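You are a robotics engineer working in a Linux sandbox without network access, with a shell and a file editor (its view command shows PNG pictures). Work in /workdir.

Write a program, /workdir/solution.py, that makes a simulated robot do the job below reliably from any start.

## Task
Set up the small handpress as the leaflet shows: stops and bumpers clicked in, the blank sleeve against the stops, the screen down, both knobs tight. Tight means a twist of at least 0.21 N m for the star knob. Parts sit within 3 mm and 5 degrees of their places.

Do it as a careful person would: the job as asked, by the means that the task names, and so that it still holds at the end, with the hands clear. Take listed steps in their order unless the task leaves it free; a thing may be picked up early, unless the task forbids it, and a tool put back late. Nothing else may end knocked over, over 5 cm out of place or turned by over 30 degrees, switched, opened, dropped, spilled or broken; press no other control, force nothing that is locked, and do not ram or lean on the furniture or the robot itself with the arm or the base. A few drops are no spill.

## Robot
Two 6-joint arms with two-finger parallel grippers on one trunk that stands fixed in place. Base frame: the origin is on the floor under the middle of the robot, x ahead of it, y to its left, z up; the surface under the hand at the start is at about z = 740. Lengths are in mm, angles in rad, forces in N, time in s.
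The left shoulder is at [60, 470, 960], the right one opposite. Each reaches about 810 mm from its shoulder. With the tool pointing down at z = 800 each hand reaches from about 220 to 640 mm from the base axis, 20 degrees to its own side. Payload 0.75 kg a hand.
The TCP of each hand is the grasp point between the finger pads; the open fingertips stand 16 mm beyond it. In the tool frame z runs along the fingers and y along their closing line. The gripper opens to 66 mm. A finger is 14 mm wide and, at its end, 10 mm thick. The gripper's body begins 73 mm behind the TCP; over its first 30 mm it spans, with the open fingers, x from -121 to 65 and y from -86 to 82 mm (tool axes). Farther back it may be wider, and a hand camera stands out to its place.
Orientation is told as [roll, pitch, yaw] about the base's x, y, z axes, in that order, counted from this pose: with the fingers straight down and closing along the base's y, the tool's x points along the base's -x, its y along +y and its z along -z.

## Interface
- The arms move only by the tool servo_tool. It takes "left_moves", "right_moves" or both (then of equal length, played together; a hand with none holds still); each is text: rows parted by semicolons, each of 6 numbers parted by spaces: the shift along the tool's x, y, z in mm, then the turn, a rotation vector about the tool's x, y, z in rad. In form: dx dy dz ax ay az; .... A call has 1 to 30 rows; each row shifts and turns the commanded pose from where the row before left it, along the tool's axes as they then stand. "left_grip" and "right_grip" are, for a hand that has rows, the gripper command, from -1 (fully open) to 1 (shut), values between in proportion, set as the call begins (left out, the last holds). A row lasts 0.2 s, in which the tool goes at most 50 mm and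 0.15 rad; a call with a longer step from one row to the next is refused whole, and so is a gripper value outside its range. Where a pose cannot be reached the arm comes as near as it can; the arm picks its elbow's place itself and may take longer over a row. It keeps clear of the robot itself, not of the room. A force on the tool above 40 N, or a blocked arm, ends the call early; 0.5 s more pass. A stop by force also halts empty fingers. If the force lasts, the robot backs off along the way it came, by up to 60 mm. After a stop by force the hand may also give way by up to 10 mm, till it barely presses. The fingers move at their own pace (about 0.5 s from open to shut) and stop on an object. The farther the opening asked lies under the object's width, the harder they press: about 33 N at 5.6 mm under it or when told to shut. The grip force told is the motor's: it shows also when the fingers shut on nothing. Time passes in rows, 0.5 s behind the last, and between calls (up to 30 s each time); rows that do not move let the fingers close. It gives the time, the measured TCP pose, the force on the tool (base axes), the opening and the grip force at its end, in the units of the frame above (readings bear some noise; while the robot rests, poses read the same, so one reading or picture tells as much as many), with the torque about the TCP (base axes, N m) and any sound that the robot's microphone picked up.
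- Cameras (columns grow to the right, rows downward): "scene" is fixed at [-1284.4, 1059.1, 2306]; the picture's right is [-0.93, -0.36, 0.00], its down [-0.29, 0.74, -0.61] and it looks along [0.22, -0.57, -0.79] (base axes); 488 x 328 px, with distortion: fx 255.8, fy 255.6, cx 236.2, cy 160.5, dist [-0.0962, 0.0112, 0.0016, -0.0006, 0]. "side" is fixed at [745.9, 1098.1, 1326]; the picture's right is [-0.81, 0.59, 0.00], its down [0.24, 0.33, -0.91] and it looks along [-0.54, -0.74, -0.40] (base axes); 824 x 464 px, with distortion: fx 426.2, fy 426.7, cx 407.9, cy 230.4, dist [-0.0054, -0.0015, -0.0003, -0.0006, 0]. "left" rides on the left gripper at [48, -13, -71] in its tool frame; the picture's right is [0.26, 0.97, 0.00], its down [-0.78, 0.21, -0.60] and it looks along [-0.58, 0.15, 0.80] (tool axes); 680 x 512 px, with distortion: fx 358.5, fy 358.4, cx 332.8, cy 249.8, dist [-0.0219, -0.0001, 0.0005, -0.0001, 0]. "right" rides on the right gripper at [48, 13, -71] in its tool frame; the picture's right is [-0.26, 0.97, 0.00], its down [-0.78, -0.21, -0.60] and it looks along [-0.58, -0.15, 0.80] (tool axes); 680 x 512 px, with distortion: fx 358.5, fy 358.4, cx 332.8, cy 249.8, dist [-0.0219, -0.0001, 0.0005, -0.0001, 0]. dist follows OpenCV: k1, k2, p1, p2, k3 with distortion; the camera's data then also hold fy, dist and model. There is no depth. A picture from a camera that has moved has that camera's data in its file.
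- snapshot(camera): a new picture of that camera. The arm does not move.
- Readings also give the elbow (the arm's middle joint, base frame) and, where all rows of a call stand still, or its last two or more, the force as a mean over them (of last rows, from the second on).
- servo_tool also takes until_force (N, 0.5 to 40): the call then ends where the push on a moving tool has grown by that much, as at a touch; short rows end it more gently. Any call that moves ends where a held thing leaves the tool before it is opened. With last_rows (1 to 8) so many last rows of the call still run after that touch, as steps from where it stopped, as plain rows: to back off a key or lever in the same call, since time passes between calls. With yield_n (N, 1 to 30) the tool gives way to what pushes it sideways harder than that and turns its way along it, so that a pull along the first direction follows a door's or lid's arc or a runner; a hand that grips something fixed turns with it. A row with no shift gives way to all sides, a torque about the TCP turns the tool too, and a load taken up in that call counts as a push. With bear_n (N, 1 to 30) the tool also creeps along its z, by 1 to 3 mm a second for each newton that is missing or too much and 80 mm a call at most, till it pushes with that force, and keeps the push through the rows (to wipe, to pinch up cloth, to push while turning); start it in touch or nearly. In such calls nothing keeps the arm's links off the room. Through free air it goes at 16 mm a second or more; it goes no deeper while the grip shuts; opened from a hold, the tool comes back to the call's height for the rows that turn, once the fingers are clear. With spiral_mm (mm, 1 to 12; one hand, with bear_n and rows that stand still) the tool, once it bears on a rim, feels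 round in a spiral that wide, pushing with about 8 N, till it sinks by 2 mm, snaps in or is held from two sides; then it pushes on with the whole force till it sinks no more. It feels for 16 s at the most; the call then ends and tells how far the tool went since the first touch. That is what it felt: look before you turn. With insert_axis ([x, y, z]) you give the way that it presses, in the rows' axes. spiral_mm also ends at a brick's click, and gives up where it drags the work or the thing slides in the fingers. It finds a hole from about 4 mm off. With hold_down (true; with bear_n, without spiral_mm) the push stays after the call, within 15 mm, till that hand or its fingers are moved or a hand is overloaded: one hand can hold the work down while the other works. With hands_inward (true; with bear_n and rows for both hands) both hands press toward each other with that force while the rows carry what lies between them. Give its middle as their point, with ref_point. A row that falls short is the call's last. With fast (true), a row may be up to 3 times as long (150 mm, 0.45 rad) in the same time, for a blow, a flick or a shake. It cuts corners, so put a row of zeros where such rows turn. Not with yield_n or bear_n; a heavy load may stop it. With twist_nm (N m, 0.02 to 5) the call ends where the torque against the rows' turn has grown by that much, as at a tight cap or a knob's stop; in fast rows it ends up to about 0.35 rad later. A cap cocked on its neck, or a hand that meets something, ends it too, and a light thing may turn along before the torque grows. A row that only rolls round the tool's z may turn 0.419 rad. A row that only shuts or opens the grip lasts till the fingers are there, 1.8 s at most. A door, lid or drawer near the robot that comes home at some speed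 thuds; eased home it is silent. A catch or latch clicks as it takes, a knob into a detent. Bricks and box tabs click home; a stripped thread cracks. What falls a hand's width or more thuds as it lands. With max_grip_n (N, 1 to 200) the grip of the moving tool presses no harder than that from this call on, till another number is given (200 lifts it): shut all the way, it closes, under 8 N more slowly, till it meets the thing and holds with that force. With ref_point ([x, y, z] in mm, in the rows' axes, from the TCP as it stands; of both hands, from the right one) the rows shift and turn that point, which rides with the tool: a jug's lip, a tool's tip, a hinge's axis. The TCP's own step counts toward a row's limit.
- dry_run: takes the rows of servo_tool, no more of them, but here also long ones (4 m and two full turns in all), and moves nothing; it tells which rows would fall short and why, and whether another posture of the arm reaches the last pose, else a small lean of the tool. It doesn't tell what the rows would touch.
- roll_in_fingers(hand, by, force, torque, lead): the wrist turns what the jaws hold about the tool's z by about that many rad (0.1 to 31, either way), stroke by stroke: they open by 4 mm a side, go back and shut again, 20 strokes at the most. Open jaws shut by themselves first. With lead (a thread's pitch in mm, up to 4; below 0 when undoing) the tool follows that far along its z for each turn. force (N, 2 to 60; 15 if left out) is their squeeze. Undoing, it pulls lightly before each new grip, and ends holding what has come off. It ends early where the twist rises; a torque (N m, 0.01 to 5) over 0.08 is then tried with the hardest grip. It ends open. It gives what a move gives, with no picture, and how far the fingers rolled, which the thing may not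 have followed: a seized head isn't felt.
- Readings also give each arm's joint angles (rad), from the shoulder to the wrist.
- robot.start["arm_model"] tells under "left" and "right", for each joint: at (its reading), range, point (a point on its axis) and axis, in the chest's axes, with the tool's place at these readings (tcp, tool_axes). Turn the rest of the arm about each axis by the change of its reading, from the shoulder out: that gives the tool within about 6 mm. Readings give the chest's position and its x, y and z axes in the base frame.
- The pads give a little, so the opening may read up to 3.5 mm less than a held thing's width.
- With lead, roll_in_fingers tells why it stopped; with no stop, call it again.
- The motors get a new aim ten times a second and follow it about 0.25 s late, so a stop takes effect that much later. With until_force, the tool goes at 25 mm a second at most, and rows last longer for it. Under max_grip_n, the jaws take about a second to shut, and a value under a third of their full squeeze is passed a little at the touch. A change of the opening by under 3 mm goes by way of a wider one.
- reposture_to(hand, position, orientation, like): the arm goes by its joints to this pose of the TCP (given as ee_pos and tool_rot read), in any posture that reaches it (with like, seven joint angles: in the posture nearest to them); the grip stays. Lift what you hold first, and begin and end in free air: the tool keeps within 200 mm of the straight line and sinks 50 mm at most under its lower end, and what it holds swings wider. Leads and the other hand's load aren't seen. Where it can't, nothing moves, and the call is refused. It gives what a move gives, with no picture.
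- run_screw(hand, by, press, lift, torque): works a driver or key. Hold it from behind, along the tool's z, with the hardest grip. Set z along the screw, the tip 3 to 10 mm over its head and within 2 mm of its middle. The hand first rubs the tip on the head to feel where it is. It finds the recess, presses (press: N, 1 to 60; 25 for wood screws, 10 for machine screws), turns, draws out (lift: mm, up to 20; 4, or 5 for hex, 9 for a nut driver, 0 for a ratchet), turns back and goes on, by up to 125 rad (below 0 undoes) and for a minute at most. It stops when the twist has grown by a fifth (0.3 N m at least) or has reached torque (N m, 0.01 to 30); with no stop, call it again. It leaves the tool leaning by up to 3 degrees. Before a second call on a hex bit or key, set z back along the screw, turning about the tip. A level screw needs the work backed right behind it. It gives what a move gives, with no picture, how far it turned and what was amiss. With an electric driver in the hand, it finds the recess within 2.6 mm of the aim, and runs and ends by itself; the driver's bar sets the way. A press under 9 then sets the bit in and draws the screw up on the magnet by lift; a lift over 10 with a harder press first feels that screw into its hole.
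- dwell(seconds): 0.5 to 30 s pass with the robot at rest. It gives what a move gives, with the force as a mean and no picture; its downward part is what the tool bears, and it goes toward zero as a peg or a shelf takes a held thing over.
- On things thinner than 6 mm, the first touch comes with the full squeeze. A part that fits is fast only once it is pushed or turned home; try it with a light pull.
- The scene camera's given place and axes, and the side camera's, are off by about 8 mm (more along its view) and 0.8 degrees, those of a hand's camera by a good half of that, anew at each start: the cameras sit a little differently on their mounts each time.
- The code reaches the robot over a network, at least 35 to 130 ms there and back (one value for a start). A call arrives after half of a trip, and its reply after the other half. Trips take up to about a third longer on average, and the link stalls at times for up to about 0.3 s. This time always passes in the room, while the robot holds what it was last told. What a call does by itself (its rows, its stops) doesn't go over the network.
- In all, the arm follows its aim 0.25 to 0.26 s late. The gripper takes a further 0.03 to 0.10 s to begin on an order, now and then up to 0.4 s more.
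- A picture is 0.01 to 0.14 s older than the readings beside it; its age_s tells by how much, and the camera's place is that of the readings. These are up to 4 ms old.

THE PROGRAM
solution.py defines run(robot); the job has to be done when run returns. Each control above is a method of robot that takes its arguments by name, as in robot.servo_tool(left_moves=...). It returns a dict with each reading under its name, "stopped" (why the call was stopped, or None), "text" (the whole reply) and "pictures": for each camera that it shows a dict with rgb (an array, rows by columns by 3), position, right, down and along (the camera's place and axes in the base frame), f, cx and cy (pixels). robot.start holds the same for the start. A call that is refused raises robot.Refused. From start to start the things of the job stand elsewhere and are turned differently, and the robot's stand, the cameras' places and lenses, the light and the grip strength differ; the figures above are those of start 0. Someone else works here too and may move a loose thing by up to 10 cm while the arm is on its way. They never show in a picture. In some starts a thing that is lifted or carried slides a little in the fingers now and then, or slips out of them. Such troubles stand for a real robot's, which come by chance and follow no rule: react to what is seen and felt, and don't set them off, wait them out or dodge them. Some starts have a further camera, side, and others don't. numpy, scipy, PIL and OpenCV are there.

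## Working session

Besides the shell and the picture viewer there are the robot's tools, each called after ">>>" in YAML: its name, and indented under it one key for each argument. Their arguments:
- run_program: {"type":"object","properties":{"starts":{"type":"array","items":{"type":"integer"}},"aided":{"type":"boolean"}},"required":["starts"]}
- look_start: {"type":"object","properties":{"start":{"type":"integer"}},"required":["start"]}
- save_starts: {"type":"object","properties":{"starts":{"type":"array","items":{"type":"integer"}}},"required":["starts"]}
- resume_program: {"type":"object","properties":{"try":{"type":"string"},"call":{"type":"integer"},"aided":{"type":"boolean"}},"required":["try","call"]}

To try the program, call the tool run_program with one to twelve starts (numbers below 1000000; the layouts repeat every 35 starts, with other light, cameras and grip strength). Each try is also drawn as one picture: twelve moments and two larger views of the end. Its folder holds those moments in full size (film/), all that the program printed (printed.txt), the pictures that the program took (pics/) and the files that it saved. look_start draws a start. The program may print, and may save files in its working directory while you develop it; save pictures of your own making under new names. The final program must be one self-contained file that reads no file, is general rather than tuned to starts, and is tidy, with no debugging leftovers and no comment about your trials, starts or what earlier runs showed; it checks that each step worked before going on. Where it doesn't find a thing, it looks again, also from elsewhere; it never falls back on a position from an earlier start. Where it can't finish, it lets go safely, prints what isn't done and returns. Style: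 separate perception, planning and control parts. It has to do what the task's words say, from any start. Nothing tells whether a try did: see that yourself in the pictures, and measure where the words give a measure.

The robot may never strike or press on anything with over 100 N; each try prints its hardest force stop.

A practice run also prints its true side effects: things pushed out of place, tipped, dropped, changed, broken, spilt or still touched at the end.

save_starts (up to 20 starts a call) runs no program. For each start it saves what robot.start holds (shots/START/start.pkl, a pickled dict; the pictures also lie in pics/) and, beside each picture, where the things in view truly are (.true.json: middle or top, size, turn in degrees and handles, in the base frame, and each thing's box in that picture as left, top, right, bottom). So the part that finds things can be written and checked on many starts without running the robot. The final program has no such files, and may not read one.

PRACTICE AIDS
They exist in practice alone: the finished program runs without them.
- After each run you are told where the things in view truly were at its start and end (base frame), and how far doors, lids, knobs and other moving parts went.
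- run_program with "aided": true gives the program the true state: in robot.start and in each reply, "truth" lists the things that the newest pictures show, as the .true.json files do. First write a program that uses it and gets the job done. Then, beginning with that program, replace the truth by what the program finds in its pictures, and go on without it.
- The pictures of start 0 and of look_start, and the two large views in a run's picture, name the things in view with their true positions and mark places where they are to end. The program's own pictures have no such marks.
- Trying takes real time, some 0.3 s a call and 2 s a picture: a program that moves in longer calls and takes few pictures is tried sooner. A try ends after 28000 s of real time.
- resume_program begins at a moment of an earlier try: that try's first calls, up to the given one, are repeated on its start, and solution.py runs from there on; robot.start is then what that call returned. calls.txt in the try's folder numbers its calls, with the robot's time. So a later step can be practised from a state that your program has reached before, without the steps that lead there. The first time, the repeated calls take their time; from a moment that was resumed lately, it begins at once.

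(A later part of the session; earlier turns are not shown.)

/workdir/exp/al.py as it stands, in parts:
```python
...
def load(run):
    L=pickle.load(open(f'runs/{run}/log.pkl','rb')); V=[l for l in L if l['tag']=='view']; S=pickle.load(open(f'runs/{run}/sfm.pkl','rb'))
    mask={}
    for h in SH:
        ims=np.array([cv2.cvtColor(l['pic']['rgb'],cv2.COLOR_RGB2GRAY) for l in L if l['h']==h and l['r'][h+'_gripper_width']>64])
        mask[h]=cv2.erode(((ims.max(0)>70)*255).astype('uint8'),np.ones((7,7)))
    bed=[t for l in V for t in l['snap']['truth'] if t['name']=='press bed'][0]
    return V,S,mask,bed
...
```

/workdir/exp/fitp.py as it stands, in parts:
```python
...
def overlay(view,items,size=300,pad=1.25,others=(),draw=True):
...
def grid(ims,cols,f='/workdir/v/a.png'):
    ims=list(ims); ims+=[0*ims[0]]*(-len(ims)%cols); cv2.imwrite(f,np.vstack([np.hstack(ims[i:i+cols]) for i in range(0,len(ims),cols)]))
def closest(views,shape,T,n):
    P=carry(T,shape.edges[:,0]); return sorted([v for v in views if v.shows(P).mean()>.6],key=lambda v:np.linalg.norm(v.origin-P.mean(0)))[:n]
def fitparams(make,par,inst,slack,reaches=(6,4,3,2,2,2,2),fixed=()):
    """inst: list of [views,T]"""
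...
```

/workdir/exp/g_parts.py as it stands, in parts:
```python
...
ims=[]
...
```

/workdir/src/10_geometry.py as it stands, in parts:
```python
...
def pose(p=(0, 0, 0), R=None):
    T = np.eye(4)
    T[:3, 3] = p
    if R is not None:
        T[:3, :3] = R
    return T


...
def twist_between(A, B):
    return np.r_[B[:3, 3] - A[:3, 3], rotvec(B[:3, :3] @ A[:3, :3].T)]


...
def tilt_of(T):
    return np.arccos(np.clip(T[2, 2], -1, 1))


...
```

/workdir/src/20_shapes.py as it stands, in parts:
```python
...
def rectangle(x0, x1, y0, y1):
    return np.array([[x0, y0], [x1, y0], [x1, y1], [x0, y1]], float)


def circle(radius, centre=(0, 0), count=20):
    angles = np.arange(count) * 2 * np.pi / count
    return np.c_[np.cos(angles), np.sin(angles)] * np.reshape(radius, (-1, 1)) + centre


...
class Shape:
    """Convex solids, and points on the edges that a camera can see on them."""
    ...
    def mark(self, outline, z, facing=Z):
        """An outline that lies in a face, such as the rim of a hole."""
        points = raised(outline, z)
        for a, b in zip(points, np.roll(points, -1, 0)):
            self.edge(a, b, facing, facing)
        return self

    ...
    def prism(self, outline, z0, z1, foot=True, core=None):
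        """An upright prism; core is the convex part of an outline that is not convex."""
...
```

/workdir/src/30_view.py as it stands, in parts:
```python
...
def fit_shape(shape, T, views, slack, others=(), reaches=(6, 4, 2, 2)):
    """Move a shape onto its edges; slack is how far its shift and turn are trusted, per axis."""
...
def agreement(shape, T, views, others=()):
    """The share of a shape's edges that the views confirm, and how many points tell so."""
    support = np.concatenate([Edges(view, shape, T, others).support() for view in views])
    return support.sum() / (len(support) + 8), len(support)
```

```bash
cd /workdir; cat src/30_view.py src/31_calib.py
```

```text
# ----------------------------------------------------------------------------
# Perception: pictures and edges
# ----------------------------------------------------------------------------

def sample(image, pixels):
    """Interpolated values of an image at an array of pixel positions."""
    flat = pixels.reshape(-1, pixels.shape[-2], 2).astype(np.float32)
    values = cv2.remap(image, flat, None, cv2.INTER_LINEAR, borderMode=cv2.BORDER_REPLICATE)
    return values.reshape(pixels.shape[:-1] + image.shape[2:]).astype(np.float32)


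def colour_step(difference, mean):
    """Size of a change of colour, relative to the brightness at which it happens."""
    grey = difference.mean(-1)
    tint = difference - grey[..., None]
    return np.sqrt(grey ** 2 + (tint ** 2).sum(-1)) / (mean.mean(-1) + 25)


class View:
    """A picture of a hand camera, with the pose from which it was taken."""

    def __init__(self, eye, picture, q, opening):
        self.eye, self.q, self.opening = eye, q, opening
        self.rgb = np.ascontiguousarray(picture["rgb"][:, :, :3])
        self.K = np.array([[picture["f"], 0, picture["cx"] - 0.5],
                           [0, picture.get("fy", picture["f"]), picture["cy"] - 0.5], [0, 0, 1]])
        self.dist = np.asarray(picture.get("dist", np.zeros(5)), float)
        self.pose = eye.tool(q) @ eye.mount
        self.mask = None

    @property
    def origin(self):
        return self.pose[:3, 3]

    @property
    def tool(self):
        return self.pose @ inverse(self.eye.mount)

    def pixels(self, local):
        """Pixels of points given in the camera's frame."""
        depth = np.maximum(local[..., 2], 1.0)
        x, y = local[..., 0] / depth, local[..., 1] / depth
        k1, k2, p1, p2, _ = self.dist
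        r2 = np.minimum(x * x + y * y, 3.0)
        radial = 1 + r2 * (k1 + k2 * r2)
        u = x * radial + 2 * p1 * x * y + p2 * (r2 + 2 * x * x)
        v = y * radial + p1 * (r2 + 2 * y * y) + 2 * p2 * x * y
        return np.stack([self.K[0, 0] * u + self.K[0, 2], self.K[1, 1] * v + self.K[1, 2]], -1)

    def project(self, points):
        return self.pixels((points - self.origin) @ self.pose[:3, :3])

    def slopes(self, points):
        """Change of each point's pixel with its place (n x 2 x 3)."""
        return np.stack([self.project(points + 0.05 * a) - self.project(points - 0.05 * a)
                         for a in (X, Y, Z)], -1) * 10

    def rays(self, pixels):
        flat = cv2.undistortPoints(np.asarray(pixels, float).reshape(-1, 1, 2), self.K, self.dist)[:, 0]
        return unit(np.c_[flat, np.ones(len(flat))] @ self.pose[:3, :3].T)

    def on_plane(self, pixels, z):
        rays = self.rays(pixels)
        return self.origin + rays * ((z - self.origin[2]) / np.minimum(rays[:, 2:], -1e-3))

    def free(self):
        """The pixels that the fingers leave free."""
        if self.mask is None:
            self.mask = np.full(self.rgb.shape[:2], 255, np.uint8)
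            to_camera = inverse(self.eye.mount)
            for side, solid in itertools.product((1, -1), FINGER):
                corners = carry(to_camera, (solid.corners + Y * self.opening / 2) * [1, side, 1])
                cuts = [a + (b - a) * (a[2] - 8) / (a[2] - b[2])
                        for a in corners[corners[:, 2] > 8] for b in corners[corners[:, 2] <= 8]]
                hull = cv2.convexHull(self.pixels(np.array([*corners[corners[:, 2] > 8], *cuts])).astype(np.int32))
                cv2.fillConvexPoly(self.mask, hull, 0)
            self.mask = cv2.erode(self.mask, np.ones((5, 5), np.uint8), borderValue=0,
                                  borderType=cv2.BORDER_CONSTANT)
        return self.mask

    def shows(self, points):
        pixels = np.round(self.project(points)).astype(int)
        height, width = self.rgb.shape[:2]
        u, v = np.clip(pixels[..., 0], 0, width - 1), np.clip(pixels[..., 1], 0, height - 1)
        return (self.free()[v, u] > 0) & ((points - self.origin) @ self.pose[:3, 2] > 20)


class Edges:
    """The edge points of a posed shape that one view shows."""

    def __init__(self, view, shape, T, others=()):
        eye = carry(inverse(T), view.origin)
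        points = carry(T, shape.edges[:, 0])
        index = np.flatnonzero(shape.facing(eye) & view.shows(points))
        for other, S in [(shape, T), *others]:
            local, eye = carry(inverse(S), points), carry(inverse(S), view.origin)
            for solid in other.solids:
                if len(index):
                    index = index[~solid.hides(local[index], eye, -0.2 if other is shape else 0.0)]
        self.view, self.index, self.points = view, index, points[index]
        self.pixels = view.project(self.points)
        slopes = view.slopes(self.points)
        self.along = unit(np.einsum("nij,nj->ni", slopes, shape.edges[index, 1] @ T[:3, :3].T))
        self.across = self.along[:, ::-1] * [1, -1]
        self.slopes = np.einsum("ni,nij->nj", self.across, slopes)

    def contrast(self, reach):
        """Offsets across the edges, and how strong an edge the picture has at each."""
        offsets = np.arange(-reach - 2, reach + 3.0)
        line = self.pixels[:, None] + self.across[:, None] * offsets[:, None]
        left, middle, right = (sample(self.view.rgb, line + k * self.along[:, None]) for k in (-1.5, 0, 1.5))
        mean = (left + middle + right) / 3
        across = colour_step(mean[:, 2:] - mean[:, :-2], mean[:, 1:-1])
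        along = colour_step(right - left, mean)[:, 1:-1] / 1.5
        return offsets[1:-1], np.maximum(across - 0.7 * along, 0)

    def search(self, reach):
        """Per point: how many pixels away the likeliest edge lies, and its weight."""
        if not len(self.index):
            return np.zeros(0), np.zeros(0)
        offsets, strength = self.contrast(reach)
        before, at, after = strength[:, :-2], strength[:, 1:-1], strength[:, 2:]
        merit = np.sqrt(at) * (at >= before) * (at >= after) * np.exp(-0.7 * (offsets[1:-1] / reach) ** 2)
        n, k = np.arange(len(merit)), merit.argmax(1)
        a, b, c = before[n, k], at[n, k], after[n, k]
        found = offsets[k + 1] + np.clip(0.5 * (a - c) / np.minimum(a - 2 * b + c, -1e-6), -0.5, 0.5)
        return found, np.clip((b - 0.02) / 0.08, 0, 1) * (merit[n, k] > 0)

    def support(self):
        """Per point, from 0 to 1: does the picture have an edge right there?"""
        found, weight = self.search(2)
        return weight * np.exp(-0.5 * (found / 0.9) ** 2)

    def rows(self, about):
        """Change of each offset with a twist of the shape about a point."""
        return np.c_[self.slopes, np.cross(self.points - about, self.slopes)]


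def robust_solve(rows, found, weight, scale, stiffness, pull):
    """The step x that best meets rows @ x = found and stays near pull, with few false edges heeded."""
    step = np.zeros(rows.shape[1])
    for width in (3 * scale, 1.5 * scale, scale, scale):
        w = weight / (1 + ((rows @ step - found) / width) ** 2) ** 2 / max(1.0, scale) ** 2
        step = np.linalg.solve(rows.T @ (rows * w[:, None]) + np.diag(stiffness),
                               rows.T @ (w * found) + stiffness * pull)
    return step


def fit_shape(shape, T, views, slack, others=(), reaches=(6, 4, 2, 2)):
    """Move a shape onto its edges; slack is how far its shift and turn are trusted, per axis."""
    start, stiffness = T, 1 / np.asarray(slack, float) ** 2
    for reach in reaches:
        seen = [Edges(view, shape, T, others) for view in views]
        found, weight = np.concatenate([edges.search(reach) for edges in seen], 1)
        rows = np.concatenate([edges.rows(T[:3, 3]) for edges in seen])
        T = nudged(T, robust_solve(rows, found, weight, 0.4 * reach, stiffness, twist_between(T, start)))
    return T


def agreement(shape, T, views, others=()):
    """The share of a shape's edges that the views confirm, and how many points tell so."""
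    support = np.concatenate([Edges(view, shape, T, others).support() for view in views])
    return support.sum() / (len(support) + 8), len(support)


# ----------------------------------------------------------------------------
# Perception: where the hands and their cameras truly are
# ----------------------------------------------------------------------------

class Eye:
    """An arm as it truly is: the offsets of its joints and the seat of its camera."""

    def __init__(self, chain, picture, q):
        self.chain = chain
        self.offsets = np.zeros(6)
        axes = Rotation.from_matrix(np.c_[picture["right"], picture["down"], picture["along"]]).as_matrix()
        self.mount = inverse(chain.forward(q)) @ pose(picture["position"], axes)
        self.mount_prior = self.mount

    def tool(self, q):
        return self.chain.forward(q + self.offsets)

    def seat(self, views):
        """Find the camera's place from the open fingers, which stand still in its pictures."""
        view = views[0]
        grey = np.sort([cv2.cvtColor(v.rgb, cv2.COLOR_RGB2GRAY) for v in views], 0)[-2:].mean(0)
        bright = np.log(grey.astype(np.float32) + 15)
        line = np.concatenate([np.linspace(a, b, n + 2)[1:-1] for a, b, n in
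                               zip(FINGER_LINE, FINGER_LINE[1:], (20, 5, 16))])
        ahead = np.repeat(unit(np.diff(FINGER_LINE, axis=0)), (20, 5, 16), 0)
        points = np.concatenate([(line + Y * view.opening / 2) * [1, s, 1] for s in (1, -1)])
        tangents = np.concatenate([ahead * [s, 1, s] for s in (1, -1)])
        R, origin = self.mount[:3, :3], self.mount[:3, 3]

        def pixels(shift):
            return view.pixels((points - origin - shift) @ R)

        outward = unit(pixels(-0.1 * tangents) - pixels(0 * Z))[:, ::-1] * [1, -1]
        best = np.zeros(3)
        for step, width, span in ((1.5, 7, 9), (0.5, 3, 4), (0.15, 1.5, 4), (0.05, 1.2, 3)):
            grid = best + step * (np.indices([2 * span + 1] * 3).reshape(3, -1).T - span) @ R.T
            places = pixels(grid[:, None])
            soft = cv2.GaussianBlur(bright if step > 0.2 else grey.astype(np.float32) / 100, (0, 0), width / 2)
            rise = sample(soft, places + width * outward / 2) - sample(soft, places - width * outward / 2)
            best = grid[rise.mean(1).argmax()]
        self.mount = self.mount_prior = shifted(self.mount, best)
        for v in views:
            v.pose, v.mask = self.tool(v.q) @ self.mount, None


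def find_tracks(views, height):
    """Spots of texture that show in several views: rough places, and (view, spot, u, v) rows."""
    sift, clahe = cv2.SIFT_create(1200, contrastThreshold=0.012), cv2.createCLAHE(2, (4, 4))
    features = []
    for view in views:
        keys, codes = sift.detectAndCompute(clahe.apply(cv2.cvtColor(view.rgb, cv2.COLOR_RGB2GRAY)),
                                            cv2.erode(view.free(), np.ones((11, 11), np.uint8)))
        pixels = np.array([key.pt for key in keys]) - 0.25
        places = view.on_plane(pixels, height)
        near = np.linalg.norm(places - view.origin, axis=1) < 520
        local = view.rays(pixels[near]) @ view.pose[:3, :3]
        features.append((pixels[near], np.sqrt(codes / codes.sum(1, keepdims=True))[near],
                         places[near].astype(np.float32), local[:, :2] / local[:, 2:]))
    parent = {}

    def root(item):
        while parent.setdefault(item, item) != item:
            item = parent[item]
        return item

    for (i, a), (j, b) in itertools.combinations(enumerate(features), 2):
        if min(len(a[0]), len(b[0])) < 20:
            continue
        unlike = 2 - 2 * a[1] @ b[1].T
        unlike[np.maximum(*(np.abs(a[2][:, None, k] - b[2][:, k]) for k in (0, 1))) > 80] = 9
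        best, second = np.partition(unlike, 1, axis=1)[:, :2].T
        match = unlike.argmin(1)
        good = np.flatnonzero((best < 0.65 * np.minimum(second, 0.5))
                              & (unlike.argmin(0)[match] == np.arange(len(match))))
        if len(good) < 12:
            continue
        _, fits = cv2.findEssentialMat(a[3][good], b[3][match[good]], np.eye(3), cv2.RANSAC, 0.995, 0.003)
        if fits is not None and fits.sum() >= 10:
            for k in good[fits[:, 0] > 0]:
                parent[root((i, k))] = root((j, match[k]))
    tracks = {}
    for item in list(parent):
        tracks.setdefault(root(item), []).append(item)
    tracks = [t for t in tracks.values() if len(t) >= 3 and len({i for i, _ in t}) == len(t)]
    if len(tracks) < 60:
        raise Failure("the pictures share too little to find the arms' true poses")
    places = np.array([np.mean([features[i][2][k] for i, k in t], 0) for t in tracks], float)
    return places, np.array([[i, n, *features[i][0][k]] for n, t in enumerate(tracks) for i, k in t])


class Bundle:
    """Joint offsets, camera seats, views and texture spots, adjusted together."""

    SCATTER = np.array([0.6] * 3 + [0.002] * 3)     # of a view about what the joints tell
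    OFFSETS = np.array([0.02, 0.012, 0.015, 0.05, 0.05, 0.05])
    SEAT = np.array([0.4] * 3 + [0.006] * 3)

    def __init__(self, views, height):
        self.views = list(views)
        self.eyes = list(dict.fromkeys(view.eye for view in views))
        self.spots, self.sightings = find_tracks(views, height)
        self.error = np.inf

    def adjust(self, scales, shape=None, T=None, others=()):
        """Returns the refined pose T of a level shape, if one is given."""
        for scale in scales:
            eyes_at = 6 * len(self.views)
            shape_at = eyes_at + 12 * len(self.eyes)
            spots_at = shape_at + 6
            blocks = []     # rows, their columns, and what they should come to

            def add(rows, columns, target):
                blocks.append((rows, np.broadcast_to(columns, rows.shape), target))

            errors = []
            for i, view in enumerate(self.views):
                own, eye = 6 * i + np.arange(6), view.eye
                sightings = self.sightings[self.sightings[:, 0] == i]
                index = sightings[:, 1].astype(int)
                points = self.spots[index]
                miss, slopes = sightings[:, 2:] - view.project(points), view.slopes(points)
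                errors.append(np.linalg.norm(miss, axis=1))
                weight = 2 / np.sqrt(1 + (errors[-1] / scale) ** 2)
                columns = np.c_[np.tile(own, (len(index), 1)), spots_at + 3 * index[:, None] + np.arange(3)]
                for k in (0, 1):
                    rows = np.c_[-slopes[:, k], -np.cross(points - view.origin, slopes[:, k]), slopes[:, k]]
                    add(rows * weight[:, None], columns, miss[:, k] * weight)
                if shape is not None:
                    edges = Edges(view, shape, T, others)
                    found, weight = edges.search(max(2, round(2 * scale)))
                    weight = np.sqrt(weight) / (1 + (found / (1.5 * scale)) ** 2)
                    add(np.c_[-edges.rows(view.origin), edges.rows(T[:3, 3])] * weight[:, None],
                        np.r_[own, shape_at + np.arange(6)], found * weight)
                tool = eye.tool(view.q)
                told, R = tool @ eye.mount, tool[:3, :3]
                seat = np.block([[R, np.cross(R.T, told[:3, 3] - carry(tool, FINGERTIP)).T], [0 * R, R]])
                rows = np.c_[np.eye(6), -eye.chain.jacobian(view.q + eye.offsets, told[:3, 3]), -seat]
                add(rows / self.SCATTER[:, None], np.r_[own, eyes_at + 12 * self.eyes.index(eye) + np.arange(12)],
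                    twist_between(view.pose, told) / self.SCATTER)
            for i, eye in enumerate(self.eyes):
                back = eye.mount_prior @ inverse(eye.mount)
                slack = np.r_[self.OFFSETS, self.SEAT]
                add(1 / slack[:, None], eyes_at + 12 * i + np.arange(12)[:, None],
                    np.r_[-eye.offsets, carry(back, FINGERTIP) - FINGERTIP, rotvec(back)] / slack)
            damping = np.r_[[0.01] * 3, 1e5, 1e5, 1, np.full(self.spots.size, 0.01)]
            add(damping[:, None], shape_at + np.arange(len(damping))[:, None], 0 * damping)
            widths = np.concatenate([np.full(len(rows), rows.shape[1]) for rows, _, _ in blocks])
            A = sparse.csr_matrix((np.concatenate([b[0].ravel() for b in blocks]),
                                   np.concatenate([b[1].ravel() for b in blocks]), np.r_[0, widths.cumsum()]))
            step = spsolve((A.T @ A).tocsc(), A.T @ np.concatenate([b[2] for b in blocks]),
                           permc_spec="MMD_AT_PLUS_A")
            for i, view in enumerate(self.views):
                view.pose = nudged(view.pose, step[6 * i:6 * i + 6])
            for i, eye in enumerate(self.eyes):
                offsets, shift, turn = np.split(step[eyes_at + 12 * i:][:12], [6, 9])
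                eye.offsets = eye.offsets + offsets
                eye.mount = shifted(turned(eye.mount, turn, FINGERTIP), shift)
            if shape is not None:
                T = nudged(T, step[shape_at:spots_at])
            self.spots = self.spots + step[spots_at:].reshape(-1, 3)
            self.error = np.median(np.concatenate(errors))
        return T
```

```bash
cd /workdir; cat exp/base0.py exp/e2.py exp/dev.py exp/cal1.py exp/fitp.py exp/g_jaw.py exp/g_parts.py exp/g_bed.py mont.py
```

```text
import numpy as np, pickle, time
from scipy.spatial.transform import Rotation as Rot
np.set_printoptions(precision=2,suppress=True,linewidth=170)
R0=np.diag([-1.,1,-1])
def rotm(rpy): return Rot.from_euler('xyz',rpy).as_matrix()@R0
def Rx(a): c,s=np.cos(a),np.sin(a); return np.array([[1,0,0],[0,c,-s],[0,s,c]])
def Ry(a): c,s=np.cos(a),np.sin(a); return np.array([[c,0,s],[0,1,0],[-s,0,c]])
def Rz(a): c,s=np.cos(a),np.sin(a); return np.array([[c,-s,0],[s,c,0],[0,0,1]])
SH={'left':np.array([60,470,960.]),'right':np.array([60,-470,960.])}
SG={'left':-1,'right':1}
def q6(r,h): return np.array(r[h+'_joint angles'])[[0,1,3,4,5,6]]
def fk(h,q):
    s=SG[h]; R=Rz(s*q[0])@Ry(q[1]); p=SH[h]+R@[59.5,0,300]
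    R=R@Ry(q[2]); p=p+R@[0,0,300.]; R=R@Rz(s*q[3])@Ry(q[4])@Rz(s*q[5])
    return p+R@[0,0,199.7],R
LO=np.array([-3.054,-1.815,0.035,-3.054,-1.832,-3.054]);HI=np.array([3.054,1.221,3.106,3.054,2.199,3.054])
def ik(h,p,R):
    s=SG[h]; w=p-R[:,2]*199.7-SH[h]; r=np.hypot(w[0],w[1]); d=np.linalg.norm(w); L=np.hypot(59.5,300); a=np.arctan2(59.5,300)
    c=(d*d-L*L-9e4)/(2*L*300)
    if abs(c)>1: return None
    e=np.arccos(c); q0=np.arctan2(w[1],w[0]); q1=np.arctan2(r,w[2])-np.arctan2(300*np.sin(e),L+300*np.cos(e))-a; q2=e+a
    M=(Rz(q0)@Ry(q1+q2)).T@R
    q=np.array([s*q0,q1,q2,s*np.arctan2(M[1,2],M[0,2]),np.arccos(np.clip(M[2,2],-1,1)),s*np.arctan2(M[2,1],-M[2,0])])
    return q if (q>LO).all() and (q<HI).all() else None
def toolR(yaw,tilt,roll=0): return Rz(np.radians(yaw))@Ry(-np.radians(tilt))@R0@Rz(np.radians(roll))
class Bot:
    def __init__(s,robot):
        s.robot=robot; s.r=robot.start; s.log=[]
        s.cmd={h:s.pose(h) for h in SH}
    def pose(s,h): return np.array(s.r[h+'_ee_pos']),rotm(s.r[h+'_tool_rot'])
    def go(s,h,p,Rb=None,v=40,w=0.13,still=0,**k):
        p0,Ra=s.cmd[h]; p=np.array(p,float); Rb=Ra if Rb is None else Rb
        assert ik(h,p,Rb) is not None,(h,p)
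        rv=Rot.from_matrix(Ra.T@Rb).as_rotvec()
        n=int(max(1,np.ceil(np.linalg.norm(p-p0)/v),np.ceil(np.linalg.norm(rv)/w)))
        rows=[];R=Ra
        for i in range(n):
            rows.append(' '.join('%.5f'%x for x in [*(R.T@(p-p0)/n),*(rv/n)])); R=R@Rot.from_rotvec(rv/n).as_matrix()
        rows+=['0 0 0 0 0 0']*still
        s.r=r=s.robot.servo_tool(**{h+'_moves':';'.join(rows)},**k)
        s.cmd[h]=(p,Rb)
        if r['stopped']: print('STOP',r['stopped']); s.cmd[h]=s.pose(h)
        return r
    def snap(s,h,tag=''):
        r=s.robot.snapshot(camera=h); pic=r['pictures'][h]
        s.log.append(dict(h=h,tag=tag,pic=pic,r={k:v for k,v in s.r.items() if k not in('pictures',)},snap={k:v for k,v in r.items() if k!='pictures'},cmd=s.cmd[h]))
        return pic
    def save(s): pickle.dump(s.log,open('log.pkl','wb'))
def run(robot):
    b=Bot(robot); t0=time.time(); print('wall',t0)
    tr={t['name']:t for t in robot.start['truth']}
    bed=np.array(tr['press bed']['centre']); rng=np.random.default_rng(int(bed[0]+bed[1]+500))
    print(robot.dry_run(left_moves='0 0 10 0 0 0; -400 0 0 0 0 0')['text'])
    park={'left':([330,420,1000],toolR(0,0)),'right':([330,-420,1000],toolR(0,0))}
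    b.go('right',*park['right'])
    for h,sg in (('left',1),('right',-1)):
        b.go(h,[520,sg*330,1000],toolR(0,45))
        for g in (-1,-0.3,0.3,1):
            b.go(h,b.cmd[h][0],still=3,**{h+'_grip':g}); b.snap(h,'finger')
        n=0;P=[]
        while len(P)<16:
            if len(P)<12: tgt=bed+[rng.uniform(-120,150),rng.uniform(-70,70),0]
            else: tgt=bed+[rng.uniform(-100,100),sg*rng.uniform(250,400),0]
            p=np.array([0,0,rng.uniform(840,960)])
            az=np.degrees(np.arctan2(tgt[1]-sg*470,tgt[0]-60))
            R=toolR(az+rng.uniform(-45,45),rng.uniform(-10,45),rng.choice([0,0,rng.uniform(-60,60)]))
            d=R@[-0.35,sg*0.1,0.93]; c=R@[48,-13*sg,-71]
            p=tgt-d*((p[2]+c[2]-tgt[2])/-d[2])-c
            if ik(h,p,R) is None or p[0]>600 or p[0]<280 or (p+R@[65,0,-73])[2]<850: continue
            q=ik(h,p,R)
            if q[2]<0.45 or abs(q[3])>1.4 or q[4]<0.3: continue
            P.append((p,R))
        for p,R in P:
            b.go(h,p,R,still=1,**{h+'_grip':-1}); b.snap(h,'view')
        b.go(h,*park[h])
    print('wall',time.time(),time.time()-t0)
    b.save()
import sys,pickle,glob
import numpy as np
np.set_printoptions(precision=2,suppress=True,linewidth=170)
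for _f in sorted(glob.glob('/workdir/src/*.py')): exec(compile(open(_f).read(),_f,'exec'))
exec(open('/workdir/exp/dev.py').read())
import time
def mk(run,sel=lambda i:True):
    s=int(run.split('start')[1]); st=pickle.load(open(f'shots/{s}/start.pkl','rb'))
    L=pickle.load(open(f'runs/{run}/log.pkl','rb')); V=[l for l in L if l['tag']=='view']
    E={h:Eye(Chain(st['arm_model'][h],np.array(st['chest position'])),st['pictures'][h],np.array(st[h+'_joint angles'])[Chain.JOINTS]) for h in HANDS}
    views=[View(E[l['h']],l['pic'],np.array(l['r'][l['h']+'_joint angles'])[Chain.JOINTS],l['r'][l['h']+'_gripper_width']) for i,l in enumerate(V) if sel(i)]
    truth={(t['name'],tuple(t['centre'])):t for l in V for t in l['snap']['truth']}
    return E,views,list(truth.values()),V
if __name__=='__main__':
  for run in ['006_start1','006_start12','006_start21','006_start5']:
    E,views,truth,V=mk(run); S=pickle.load(open(f'runs/{run}/sfm_w.pkl','rb')); t=time.time()
    print('mount sd',np.std([(inverse(v.eye.chain.forward(v.q))@np.r_[l['pic']['position'],1])[:3] for v,l in zip(views[:16],V)],0))
    for h in HANDS:
        E[h].seat([v for v in views if v.eye is E[h]]); print(h,E[h].mount[:3,3],S['mount'][h][0])
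    t1=time.time(); B=Bundle(views,760); t2=time.time(); B.adjust([20,12,8,5,3,2,1,.7,.5,.5,.5,.5]); print('t',t1-t,t2-t1,time.time()-t2,len(B.spots),B.error)
    for h in HANDS:
        r=np.array([twist_between(v.pose,E[h].tool(v.q)@E[h].mount) for v in views if v.eye is E[h]])
        print(h,E[h].mount[:3,3],np.round(E[h].offsets*1000),np.round(S['off'][h]*1000),r.std(0)*[1,1,1,57,57,57])
    d=np.array([v.origin for v in views])-S['C']; ok=S['n']>60; print('vs sfm',d[ok].mean(0),d[ok].std(0))
    pickle.dump((E,views,truth,B.spots,B.sightings),open(f'runs/{run}/cal.pkl','wb'))
  out=[]
  L=pickle.load(open(f'runs/{run}/log.pkl','rb'))
  for l in [l for l in L if l['tag']=='finger'][:4]:
    v=View(E['left'],l['pic'],np.zeros(6),l['r']['left_gripper_width']); im=v.rgb[:,:,::-1].copy(); im[v.free()==0,1]+=60; out.append(cv2.resize(im,None,fx=.6,fy=.6))
  cv2.imwrite('v/a.png',np.hstack(out))
exec(open('/workdir/exp/dev.py').read())
RUNS=['006_start1','006_start12','006_start21','006_start5']
def ld(run): return pickle.load(open(f'/workdir/runs/{run}/cal.pkl','rb'))
def overlay(view,items,size=300,pad=1.25,others=(),draw=True):
    sh,T=items[0]; u=view.project(carry(T,sh.edges[:,0])); c=(u.max(0)+u.min(0))/2; r=max(12,(u.max(0)-u.min(0)).max()/2*pad); s=size/2/r
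    M=np.array([[-s,0,size/2+s*c[0]],[0,-s,size/2+s*c[1]]]); im=cv2.warpAffine(view.rgb[:,:,::-1],M,(size,size),flags=cv2.INTER_CUBIC)
    im=(255*(im/255.)**0.7).astype('uint8')
    for sh,T in items if draw else ():
        e=Edges(view,sh,T,others)
        if len(e.index):
          for p,w in zip(e.pixels@M[:,:2].T+M[:,2],e.support()): cv2.circle(im,(int(round(p[0]*16)),int(round(p[1]*16))),14,(0,255,0) if w>.4 else (255,0,255),-1,cv2.LINE_AA,4)
    return im
def grid(ims,cols,f='/workdir/v/a.png'):
    ims=list(ims); ims+=[0*ims[0]]*(-len(ims)%cols); cv2.imwrite(f,np.vstack([np.hstack(ims[i:i+cols]) for i in range(0,len(ims),cols)]))
def closest(views,shape,T,n):
    P=carry(T,shape.edges[:,0]); return sorted([v for v in views if v.shows(P).mean()>.6],key=lambda v:np.linalg.norm(v.origin-P.mean(0)))[:n]
def fitparams(make,par,inst,slack,reaches=(6,4,3,2,2,2,2),fixed=()):
    """inst: list of [views,T]"""
    keys=[k for k in par if k not in fixed]
    for reach in reaches:
        sh=make(**par); dP=[]
        for k in keys:
            e2=make(**{**par,k:par[k]+1e-4}).edges; dP.append((e2[:,0]-sh.edges[:,0])/1e-4 if e2.shape==sh.edges.shape else 0*sh.edges[:,0])
        dP=np.array(dP); R=[];F=[]
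        for i,(views,T) in enumerate(inst):
            for v in views:
                e=Edges(v,sh,T)
                if not len(e.index): continue
                r=np.zeros((len(e.index),len(keys)+6*len(inst))); r[:,:len(keys)]=np.einsum('knj,nj->nk',dP[:,e.index]@T[:3,:3].T,e.slopes); r[:,len(keys)+6*i:][:,:6]=e.rows(T[:3,3]); R.append(r);F.append(e.search(reach))
        f,w=np.concatenate(F,1); st=np.r_[np.full(len(keys),.3),np.tile(1/np.array(slack)**2,len(inst))]
        d=robust_solve(np.concatenate(R),f,w,.4*reach,st,0*st)
        for k,x in zip(keys,d): par[k]+=x
        for i,I in enumerate(inst): I[1]=nudged(I[1],d[len(keys)+6*i:][:6])
    print({k:round(float(v),2) for k,v in par.items()},'agree',[round(agreement(make(**par),T,v)[0],2) for v,T in inst]); return make(**par)
exec(open('/workdir/exp/g_parts.py').read().split("if __name__")[0])
B=Shape(4).prism(rectangle(-21,21,-18,18),-8,8)
for views,truth,W in D:
    for t in truth:
        if t['name']=='clamp jaw':
            T=W@pose(t['centre'],rot(Z*t['yaw']*DEG)); vs=closest(views,B,T,3); print(t['centre'],t['yaw'],t['tilt'],len(vs))
            for v in vs[:2]:
                im=overlay(v,[(B,T),(Shape(2).edge(0*X,X*25,Z,Z).edge(Y*20,Y*25,Z,Z),T)],260,1.1,draw=False); 
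                cv2.putText(im,'%d'%t['tilt'],(5,15),0,.5,(0,255,255)); ims.append(im)
grid(ims,5)
exec(open('/workdir/exp/fitp.py').read())
beds=pickle.load(open('exp/beds.pkl','rb')); D=[]
for run,Tb in zip(RUNS,beds):
    E,views,truth,*_=ld(run); t=[t for t in truth if t['name']=='press bed'][0]; T=level(*t['centre'][:2],770,(t['yaw']+90)*DEG)
    D.append((views,truth,Tb@inverse(T)))
def insts(name,ok=lambda t:True,flip=lambda t:np.eye(3),n=6,shape=None):
    out=[]
    for views,truth,W in D:
        for t in truth:
            if t['name']==name and ok(t):
                T=W@pose(t['centre'],rot(Z*t['yaw']*DEG)@flip(t)); v=closest(views,shape,T,n)
                if len(v)>=2: out.append([v,T])
    return out
ims=[]
def do(name,make,par,ok=lambda t:True,fixed=(),slack=[3,3,3,.01,.01,.03],flip=lambda t:np.eye(3),show=2,pad=1.3):
    I=insts(name,ok,flip,shape=make(**par)); print(name,len(I))
    for i in I: i[1]=fit_shape(make(**par),i[1],i[0],slack,reaches=(8,6,4))
    sh=fitparams(make,par,I,slack,fixed=fixed,reaches=(5,4,3,2,2,2)); print('  z',[round(T[2,3],1) for v,T in I])
    I.sort(key=lambda i:np.linalg.norm(i[0][0].origin-i[1][:3,3]))
    for v,T in I[:show]: ims.append(overlay(v[0],[(sh,T)],330,pad))
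def screen(wx,wy0,wy1,hx,hy,hr,mz):
    return Shape(8.03).prism(rectangle(-80,80,-160,160),-10,10).mark(rectangle(-wx,wx,wy0,wy1),10).mark(circle(hr,(hx,hy),10),10).mark(circle(hr,(-hx,hy),10),10)
if __name__=='__main__':
  do('sleeve screen',screen,dict(wx=56.,wy0=-136.,wy1=124.,hx=48.,hy=144.,hr=4.,mz=0.),pad=1.05)
  do('glass platen',lambda a,b,c:Shape(8.03).prism(rectangle(-a,a,-b,b),-c,c),dict(a=25.,b=126.,c=4.5),pad=1.05,show=1)
  do('blank sleeve',lambda a,b,c:Shape(8.03).prism(rectangle(-a,a,-b,b),-c,c),dict(a=125.,b=22.,c=1.5),pad=1.05,show=1)
  do('small squeegee',lambda a,b,z0,hx,hy,h0,h1:Shape(5.03).prism(rectangle(-a,a,-b,b),z0,36.5).prism(rectangle(-hx,hx,-hy,hy),h0,h1),dict(a=47.,b=9.,z0=-15.,hx=58.,hy=14.,h0=-39.,h1=-18.))
  peg=lambda r,h,s:Shape(3.03).prism(circle(r),6.5-h,6.5).prism(circle(s,count=12),-6.5,6.5-h)
  do('register stop',peg,dict(r=11.,h=4.,s=4.),lambda t:t['tilt']==0)
  do('register stop',peg,dict(r=11.,h=4.,s=4.),lambda t:t['tilt']==180,flip=lambda t:rot(X*np.pi))
  peg=lambda r,h,s:Shape(3.03).prism(circle(r),7-h,7).prism(circle(s,count=12),-7,7-h)
  do('screen bumper',peg,dict(r=10.,h=6.,s=5.),lambda t:t['tilt']==0)
  def knob(r,a,h,s,ph):
    an=np.arange(36)*np.pi/18; return Shape(3.03).prism(circle(r+a*np.cos(6*an+ph),count=36),11.5-h,11.5,core=circle(r-a)).prism(circle(s,count=12),-11.5,11.5-h)
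  do('star knob',knob,dict(r=15.,a=1.6,h=13.,s=8.,ph=0.),slack=[3,3,3,.01,.01,.01],show=4)
  grid(ims,4)
exec(open('/workdir/exp/fitp.py').read())
def make(rx0,rx1,ry0,ry1,nx0,nx1,ny0,ny1,ax,ay,bx,cx,by,ro,ri,ux,uy0,uy1,ur,kx0,kx1,ky0,ky1,kz,sx0,sx1,sy0,sy1,px0,px1,py0,py1,pz,tx,ty0,ty1,tr,tz):
    s=Shape(8.03); s.mark(rectangle(-180,180,-120,120),0)
    s.mark(np.array([[rx0,ry0],[nx0,ry0],[nx0,ny0],[nx1,ny0],[nx1,ry0],[rx1,ry0],[rx1,ry1],[nx1,ry1],[nx1,ny1],[nx0,ny1],[nx0,ry1],[rx0,ry1]]),0)
    for c in ((ax,ay),(bx,by),(cx,by)): s.mark(circle(ro,c,12),0).mark(circle(ri,c,12),0)
    for c in ((ux,uy0),(ux,uy1)): s.mark(circle(ur,c,12),0)
    s.prism(rectangle(kx0,kx1,ky0,ky1),0,kz).mark(rectangle(sx0,sx1,sy0,sy1),kz)
    s.mark(rectangle(px0,px1,py0,py1),pz).solid(rectangle(px0,px1,py0,py1),2,pz)
    s.step=3.03
    for y in (ty0,ty1): s.prism(circle(tr,(tx,y),16),pz,tz,foot=False)
    return s
par=dict(rx0=-136.,rx1=116.,ry0=0.,ry1=50.,nx0=-30.,nx1=10.,ny0=-21.,ny1=71.,ax=-146.5,ay=25.,bx=-95.,cx=75.,by=58.,ro=6.7,ri=4.2,ux=-154.,uy0=-39.,uy1=89.,ur=5.2,kx0=-118.,kx1=-2.,ky0=-104.,ky1=-80.,kz=12.,sx0=-107.,sx1=-13.,sy0=-96.,sy1=-88.,px0=122.,px1=162.,py0=-50.,py1=100.,pz=8.,tx=142.,ty0=-24.,ty1=74.,tr=3.5,tz=42.)
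inst=[]
for run in RUNS:
    E,views,truth,*_=ld(run); t=[t for t in truth if t['name']=='press bed'][0]; T=level(*t['centre'][:2],770,(t['yaw']+90)*DEG)
    views=views[:12]+views[16:28]; T=fit_shape(make(**par),T,views,[5,5,5,.01,.01,.03],reaches=(16,12,8,6,4,2)); inst.append([views,T])
sh=fitparams(make,par,inst,[5,5,5,.01,.01,.03],reaches=(8,6,6,4,4,3,2,2,2))
for v,T in inst: print(T[:3,3],rotvec(T)/DEG)
pickle.dump([T for v,T in inst],open('exp/beds.pkl','wb'))
H=Shape(8).mark(rectangle(125,170,-50,100),20); K=Shape(8).mark(rectangle(-118,0,-104,-80),10)
grid([overlay(v,[(S,T),(sh,T)],440,1.1) for S,k in ((H,0),(H,1),(K,3)) for views,T in inst[k:k+1] for v in closest(views,S,T,2)],3)
import sys
from PIL import Image, ImageDraw
def mont(files,out,cols=2,scale=1.0,rot=True):
    ims=[]
    for f in files:
        im=Image.open(f).convert('RGB')
        if rot and ('_left' in f or '_right' in f): im=im.rotate(180)
        im=im.resize((int(im.width*scale),int(im.height*scale)),Image.LANCZOS)
        ImageDraw.Draw(im).text((3,3),f.split('/')[-1],fill=(255,255,0))
        ims.append(im)
    w=max(i.width for i in ims);h=max(i.height for i in ims)
    rows=(len(ims)+cols-1)//cols
    W=Image.new('RGB',(w*cols,h*rows))
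    for k,im in enumerate(ims): W.paste(im,((k%cols)*w,(k//cols)*h))
    W.save(out)
if __name__=='__main__':
    mont(sys.argv[4:],sys.argv[1],int(sys.argv[2]),float(sys.argv[3]))
```

>>> look_start:
  start: 1

```text
t: 0.0
left_ee_pos: [401.2, 111.7, 960.2]
left_tool_rot: [0.01, 0.011, -0.003]
left_wrist_force: [0.2, 0.0, -0.8]
left_ft_torque: [-0.02, 0.05, 0.0]
left_gripper_width: 65.9
left_finger_force: 0.1
left_joint angles: [0.81, 0.513, 0.0, 1.164, 0.0, 1.478, 0.805]
left_elbow: [198.0, 325.8, 1194.4]
right_ee_pos: [366.3, -252.0, 1083.7]
right_tool_rot: [-0.007, 0.014, 0.004]
right_wrist_force: [0.5, -0.7, -0.5]
right_ft_torque: [-0.01, -0.03, -0.02]
right_gripper_width: 65.8
right_finger_force: 0.1
right_joint angles: [0.618, 0.07, 0.0, 1.405, 0.003, 1.681, 0.613]
right_elbow: [126.0, -420.6, 1254.7]
chest position: [-0.1, -0.0, 959.8]
chest axes: [[1.0, 0.0, 0.0], [0.0, 1.0, 0.0], [0.0, 0.0, 1.0]]
pictures: runs/007_start1/pics/000_scene.png, runs/007_start1/pics/000_right.png, runs/007_start1/pics/000_left.png, runs/007_start1/pics/000_side.png
```

View /workdir/runs/007_start1/pics/000_side.png

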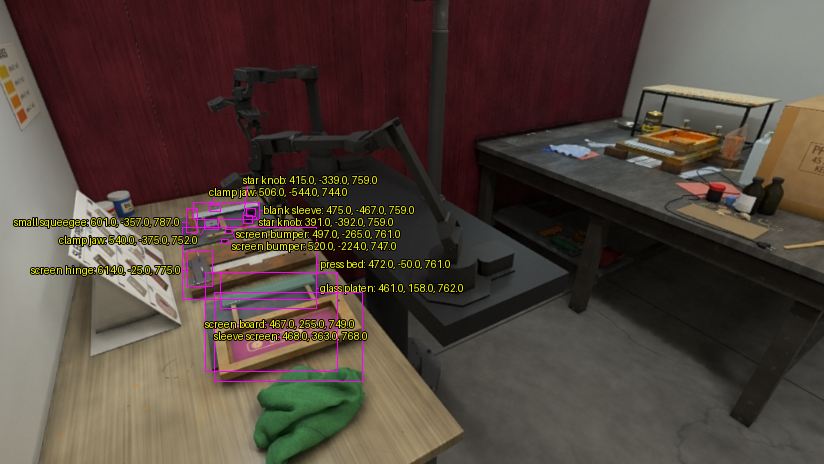

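```bash
cd /workdir; python3 exp/g_jaw.py; cat shots/1/pics/000_scene.true.json | python3 -c "
import json,sys
d=json.load(sys.stdin)
for t in (d if isinstance(d,list) else d.get('things',d)): print(t)
"
```

```text
[540.0, -375.0, 752.0] 178.0 14 3
[506.0, -544.0, 744.0] -5.0 14 3
[650.0, -236.0, 744.0] -11.0 14 3
[598.0, -401.0, 752.0] -172.0 14 3
[488.0, -351.0, 752.0] 16.0 14 3
[336.0, -343.0, 749.0] -68.0 28 1
[415.0, -262.0, 752.0] -148.0 14 3
[488.0, -476.0, 744.0] -91.0 14 3
{'name': 'press bed', 'centre': [472.0, -50.0, 761.0], 'size': [240.0, 360.0, 42.0], 'yaw': -90.0, 'tilt': 0, 'foot_top_z': [740.0, 782.0], 'box': [89, 80, 137, 109]}
{'name': 'glass platen', 'centre': [461.0, 158.0, 762.0], 'size': [50.0, 252.0, 9.0], 'yaw': -94.0, 'tilt': 0, 'foot_top_z': [758.0, 767.0], 'box': [83, 99, 105, 113]}
{'name': 'blank sleeve', 'centre': [475.0, -467.0, 759.0], 'size': [250.0, 44.0, 3.0], 'yaw': -1.0, 'tilt': 0, 'foot_top_z': [758.0, 761.0], 'box': [136, 68, 158, 76]}
{'name': 'sleeve screen', 'centre': [468.0, 363.0, 768.0], 'size': [160.0, 320.0, 20.0], 'yaw': 86.0, 'tilt': 0, 'foot_top_z': [758.0, 778.0], 'box': [54, 104, 92, 131]}
{'name': 'clamp jaw', 'centre': [540.0, -375.0, 752.0], 'size': [42.0, 36.0, 16.0], 'yaw': 178.0, 'tilt': 14, 'foot_top_z': [740.0, 764.0]}
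{'name': 'clamp jaw', 'centre': [506.0, -544.0, 744.0], 'size': [42.0, 36.0, 16.0], 'yaw': -5.0, 'tilt': 14, 'foot_top_z': [732.0, 756.0]}
{'name': 'small squeegee', 'centre': [601.0, -357.0, 787.0], 'size': [94.0, 18.0, 73.0], 'yaw': -91.0, 'tilt': 0, 'foot_top_z': [751.0, 824.0], 'box': [123, 66, 133, 75]}
{'name': 'register stop', 'centre': [360.0, -308.0, 754.0], 'size': [22.0, 22.0, 13.0], 'yaw': -96.0, 'tilt': 180, 'foot_top_z': [748.0, 761.0]}
{'name': 'register stop', 'centre': [437.0, -306.0, 754.0], 'size': [22.0, 22.0, 13.0], 'yaw': -152.0, 'tilt': 180, 'foot_top_z': [748.0, 761.0]}
{'name': 'register stop', 'centre': [412.0, -207.0, 746.0], 'size': [22.0, 22.0, 13.0], 'yaw': 36.0, 'tilt': 0, 'foot_top_z': [740.0, 753.0]}
{'name': 'screen bumper', 'centre': [497.0, -265.0, 761.0], 'size': [20.0, 20.0, 14.0], 'yaw': -91.0, 'tilt': 0, 'foot_top_z': [753.0, 768.0]}
{'name': 'screen bumper', 'centre': [520.0, -224.0, 747.0], 'size': [20.0, 20.0, 14.0], 'yaw': 47.0, 'tilt': 0, 'foot_top_z': [740.0, 754.0]}
{'name': 'star knob', 'centre': [415.0, -339.0, 759.0], 'size': [32.0, 32.0, 23.0], 'yaw': 147.0, 'tilt': 0, 'foot_top_z': [748.0, 771.0]}
{'name': 'star knob', 'centre': [391.0, -392.0, 759.0], 'size': [32.0, 32.0, 23.0], 'yaw': -91.0, 'tilt': 0, 'foot_top_z': [748.0, 771.0]}
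{'name': 'screen board', 'centre': [467.0, 255.0, 749.0], 'size': [260.0, 340.0, 18.0], 'yaw': -94.0, 'tilt': 0, 'foot_top_z': [740.0, 758.0], 'box': [72, 98, 109, 124]}
{'name': 'screen hinge', 'centre': [614.0, -25.0, 775.0], 'moves': 'turns', 'axis': [0.0, 1.0, 0.0], 'pivot': [639.0, -50.0, 777.0], 'now': -0.0, 'shut_open': [0.0, 65.0], 'box': [92, 83, 107, 94]}
```

View /workdir/v/a.png

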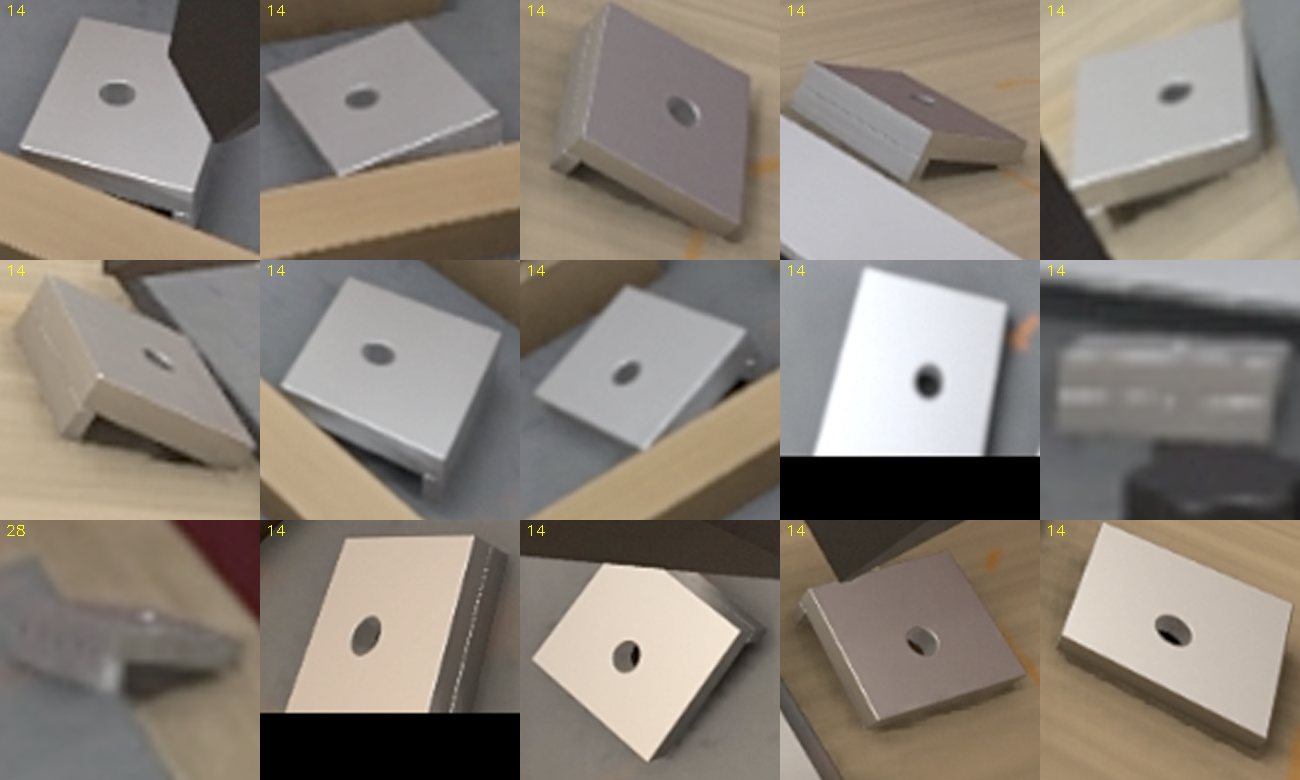

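```bash
cd /workdir; ls v runs runs/00*; cat shots/1/pics/000_scene.true.json | head -c 600; ls shots/1/pics
```

```text
runs:
003_start12
004_start0
005_start1
006_start1
006_start12
006_start21
006_start5
007_start1

runs/003_start12:
pics

runs/004_start0:
calls.txt
film
film.png
pics
printed.txt
solution.py

runs/005_start1:
calls.txt
film
film.png
log.pkl
pics
printed.txt
solution.py

runs/006_start1:
cal.pkl
calls.txt
film
film.png
log.pkl
pics
printed.txt
sfm.pkl
sfm_bed.pkl
sfm_bed2.pkl
sfm_w.pkl
solution.py

runs/006_start12:
cal.pkl
calls.txt
film
film.png
log.pkl
pics
printed.txt
sfm.pkl
sfm_bed.pkl
sfm_bed2.pkl
sfm_w.pkl
solution.py

runs/006_start21:
cal.pkl
calls.txt
film
film.png
log.pkl
pics
printed.txt
sfm.pkl
sfm_bed.pkl
sfm_bed2.pkl
sfm_w.pkl
solution.py

runs/006_start5:
cal.pkl
calls.txt
film
film.png
log.pkl
pics
printed.txt
sfm.pkl
sfm_bed.pkl
sfm_bed2.pkl
sfm_w.pkl
solution.py

runs/007_start1:
pics

v:
a.png
b.png
m0.png
m1.png
m2.png
m3.png
ortho_006_start1.png
ortho_006_start12.png
ortho_006_start21.png
ortho_006_start5.png
{"time_s": 0.0, "things": [{"name": "press bed", "centre": [472.0, -50.0, 761.0], "size": [240.0, 360.0, 42.0], "yaw": -90.0, "tilt": 0, "foot_top_z": [740.0, 782.0], "box": [89, 80, 137, 109]}, {"name": "glass platen", "centre": [461.0, 158.0, 762.0], "size": [50.0, 252.0, 9.0], "yaw": -94.0, "tilt": 0, "foot_top_z": [758.0, 767.0], "box": [83, 99, 105, 113]}, {"name": "blank sleeve", "centre": [475.0, -467.0, 759.0], "size": [250.0, 44.0, 3.0], "yaw": -1.0, "tilt": 0, "foot_top_z": [758.0, 761.0], "box": [136, 68, 158, 76]}, {"name": "sleeve screen", "centre": [468.0, 363.0, 768.0], "size": 000_left.json
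000_left.png
000_left.true.json
000_right.json
000_right.png
000_right.true.json
000_scene.json
000_scene.png
000_scene.true.json
000_side.json
000_side.png
000_side.true.json
```

```bash
cd /workdir; cat > exp/g_jaw.py <<'EOF'
exec(open('/workdir/exp/g_parts.py').read().split("if __name__")[0])
def jaw(a,b,t,h,w,hx,hr):
    s=Shape(3.03).prism(rectangle(-a,a,-b,b),-t,0).prism(rectangle(a-w,a,-b,b),-h,-t).mark(circle(hr,(hx,0),12),0)
    return s
par=dict(a=21.,b=18.,t=8.,h=16.,w=4.,hx=-2.,hr=3.6)
I=[]
for views,truth,W in D:
    for t in truth:
        if t['name']=='clamp jaw' and t['tilt']==14:
            best=None
            for k in range(4):
              for sw in (0,):
                T=W@pose(t['centre'],rot(Z*(t['yaw']+90*k)*DEG)@rot(-Y*14*DEG))@pose((0,0,8)); vs=closest(views,jaw(**par),T,6)
                if len(vs)<2: continue
                T1=fit_shape(jaw(**par),T,vs,[4,4,4,.05,.05,.05],reaches=(10,8,6,4,2)); a=agreement(jaw(**par),T1,vs)[0]
                if best is None or a>best[0]: best=(a,k,vs,T1,twist_between(T,T1))
            if best: print(t['centre'],best[:2],best[4]); I.append([best[2],best[3]])
sh=fitparams(jaw,par,I,[3,3,3,.03,.03,.03],reaches=(6,5,4,3,3,2,2,2))
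print([(round(T[2,3],1),round(tilt_of(T)/DEG,1)) for v,T in I])
for v,T in I:
    for k in (0,1): ims.append(overlay(v[k],[(sh,T)],260,1.15))
grid(ims,5)
EOF
python3 exp/g_jaw.py; ls runs/004_start0/pics runs/005_start1/pics | head -40
```

```text
[540.0, -375.0, 752.0] (np.float64(0.5053283024379642), 0) [-1.57  2.17  0.52 -0.25 -0.25  0.03]
[506.0, -544.0, 744.0] (np.float64(0.36826952652236483), 0) [ 5.77 -5.21 -7.2   0.05  0.05  0.01]
[650.0, -236.0, 744.0] (np.float64(0.5248813018524988), 1) [-1.89 -0.7   0.6   0.04 -0.12  0.13]
[598.0, -401.0, 752.0] (np.float64(0.4750379215971511), 1) [-2.33  2.5   1.45  0.11 -0.14  0.05]
[488.0, -351.0, 752.0] (np.float64(0.5667822050216961), 2) [-0.24 -1.97  3.24  0.17  0.02  0.  ]
[415.0, -262.0, 752.0] (np.float64(0.5229363029900743), 2) [ 0.71  2.36  0.46 -0.3   0.08 -0.02]
[488.0, -476.0, 744.0] (np.float64(0.4963207464979168), 0) [-1.56 -1.56  0.9   0.25 -0.23  0.04]
{'a': 20.8, 'b': 18.54, 't': 7.52, 'h': 14.55, 'w': 0.27, 'hx': -0.08, 'hr': 0.15} agree [np.float64(0.58), np.float64(0.41), np.float64(0.52), np.float64(0.52), np.float64(0.37), np.float64(0.63), np.float64(0.54)]
[(np.float64(757.7), np.float64(14.3)), (np.float64(741.5), np.float64(9.6)), (np.float64(754.5), np.float64(18.8)), (np.float64(763.7), np.float64(11.9)), (np.float64(766.1), np.float64(18.1)), (np.float64(759.3), np.float64(14.5)), (np.float64(752.1), np.float64(10.7))]
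runs/004_start0/pics:
000_left.json
000_left.png
000_right.json
000_right.png
000_scene.json
000_scene.png
000_side.json
000_side.png
003_left.json
003_left.png
005_left.json
005_left.png
008_left.json
008_left.png
010_left.json
010_left.png
012_left.json
012_left.png
014_left.json
014_left.png
017_left.json
017_left.png
019_left.json
019_left.png
021_left.json
021_left.png
024_right.json
024_right.png
026_right.json
026_right.png
028_right.json
028_right.png

runs/005_start1/pics:
000_left.json
000_left.png
000_right.json
000_right.png
000_scene.json
```

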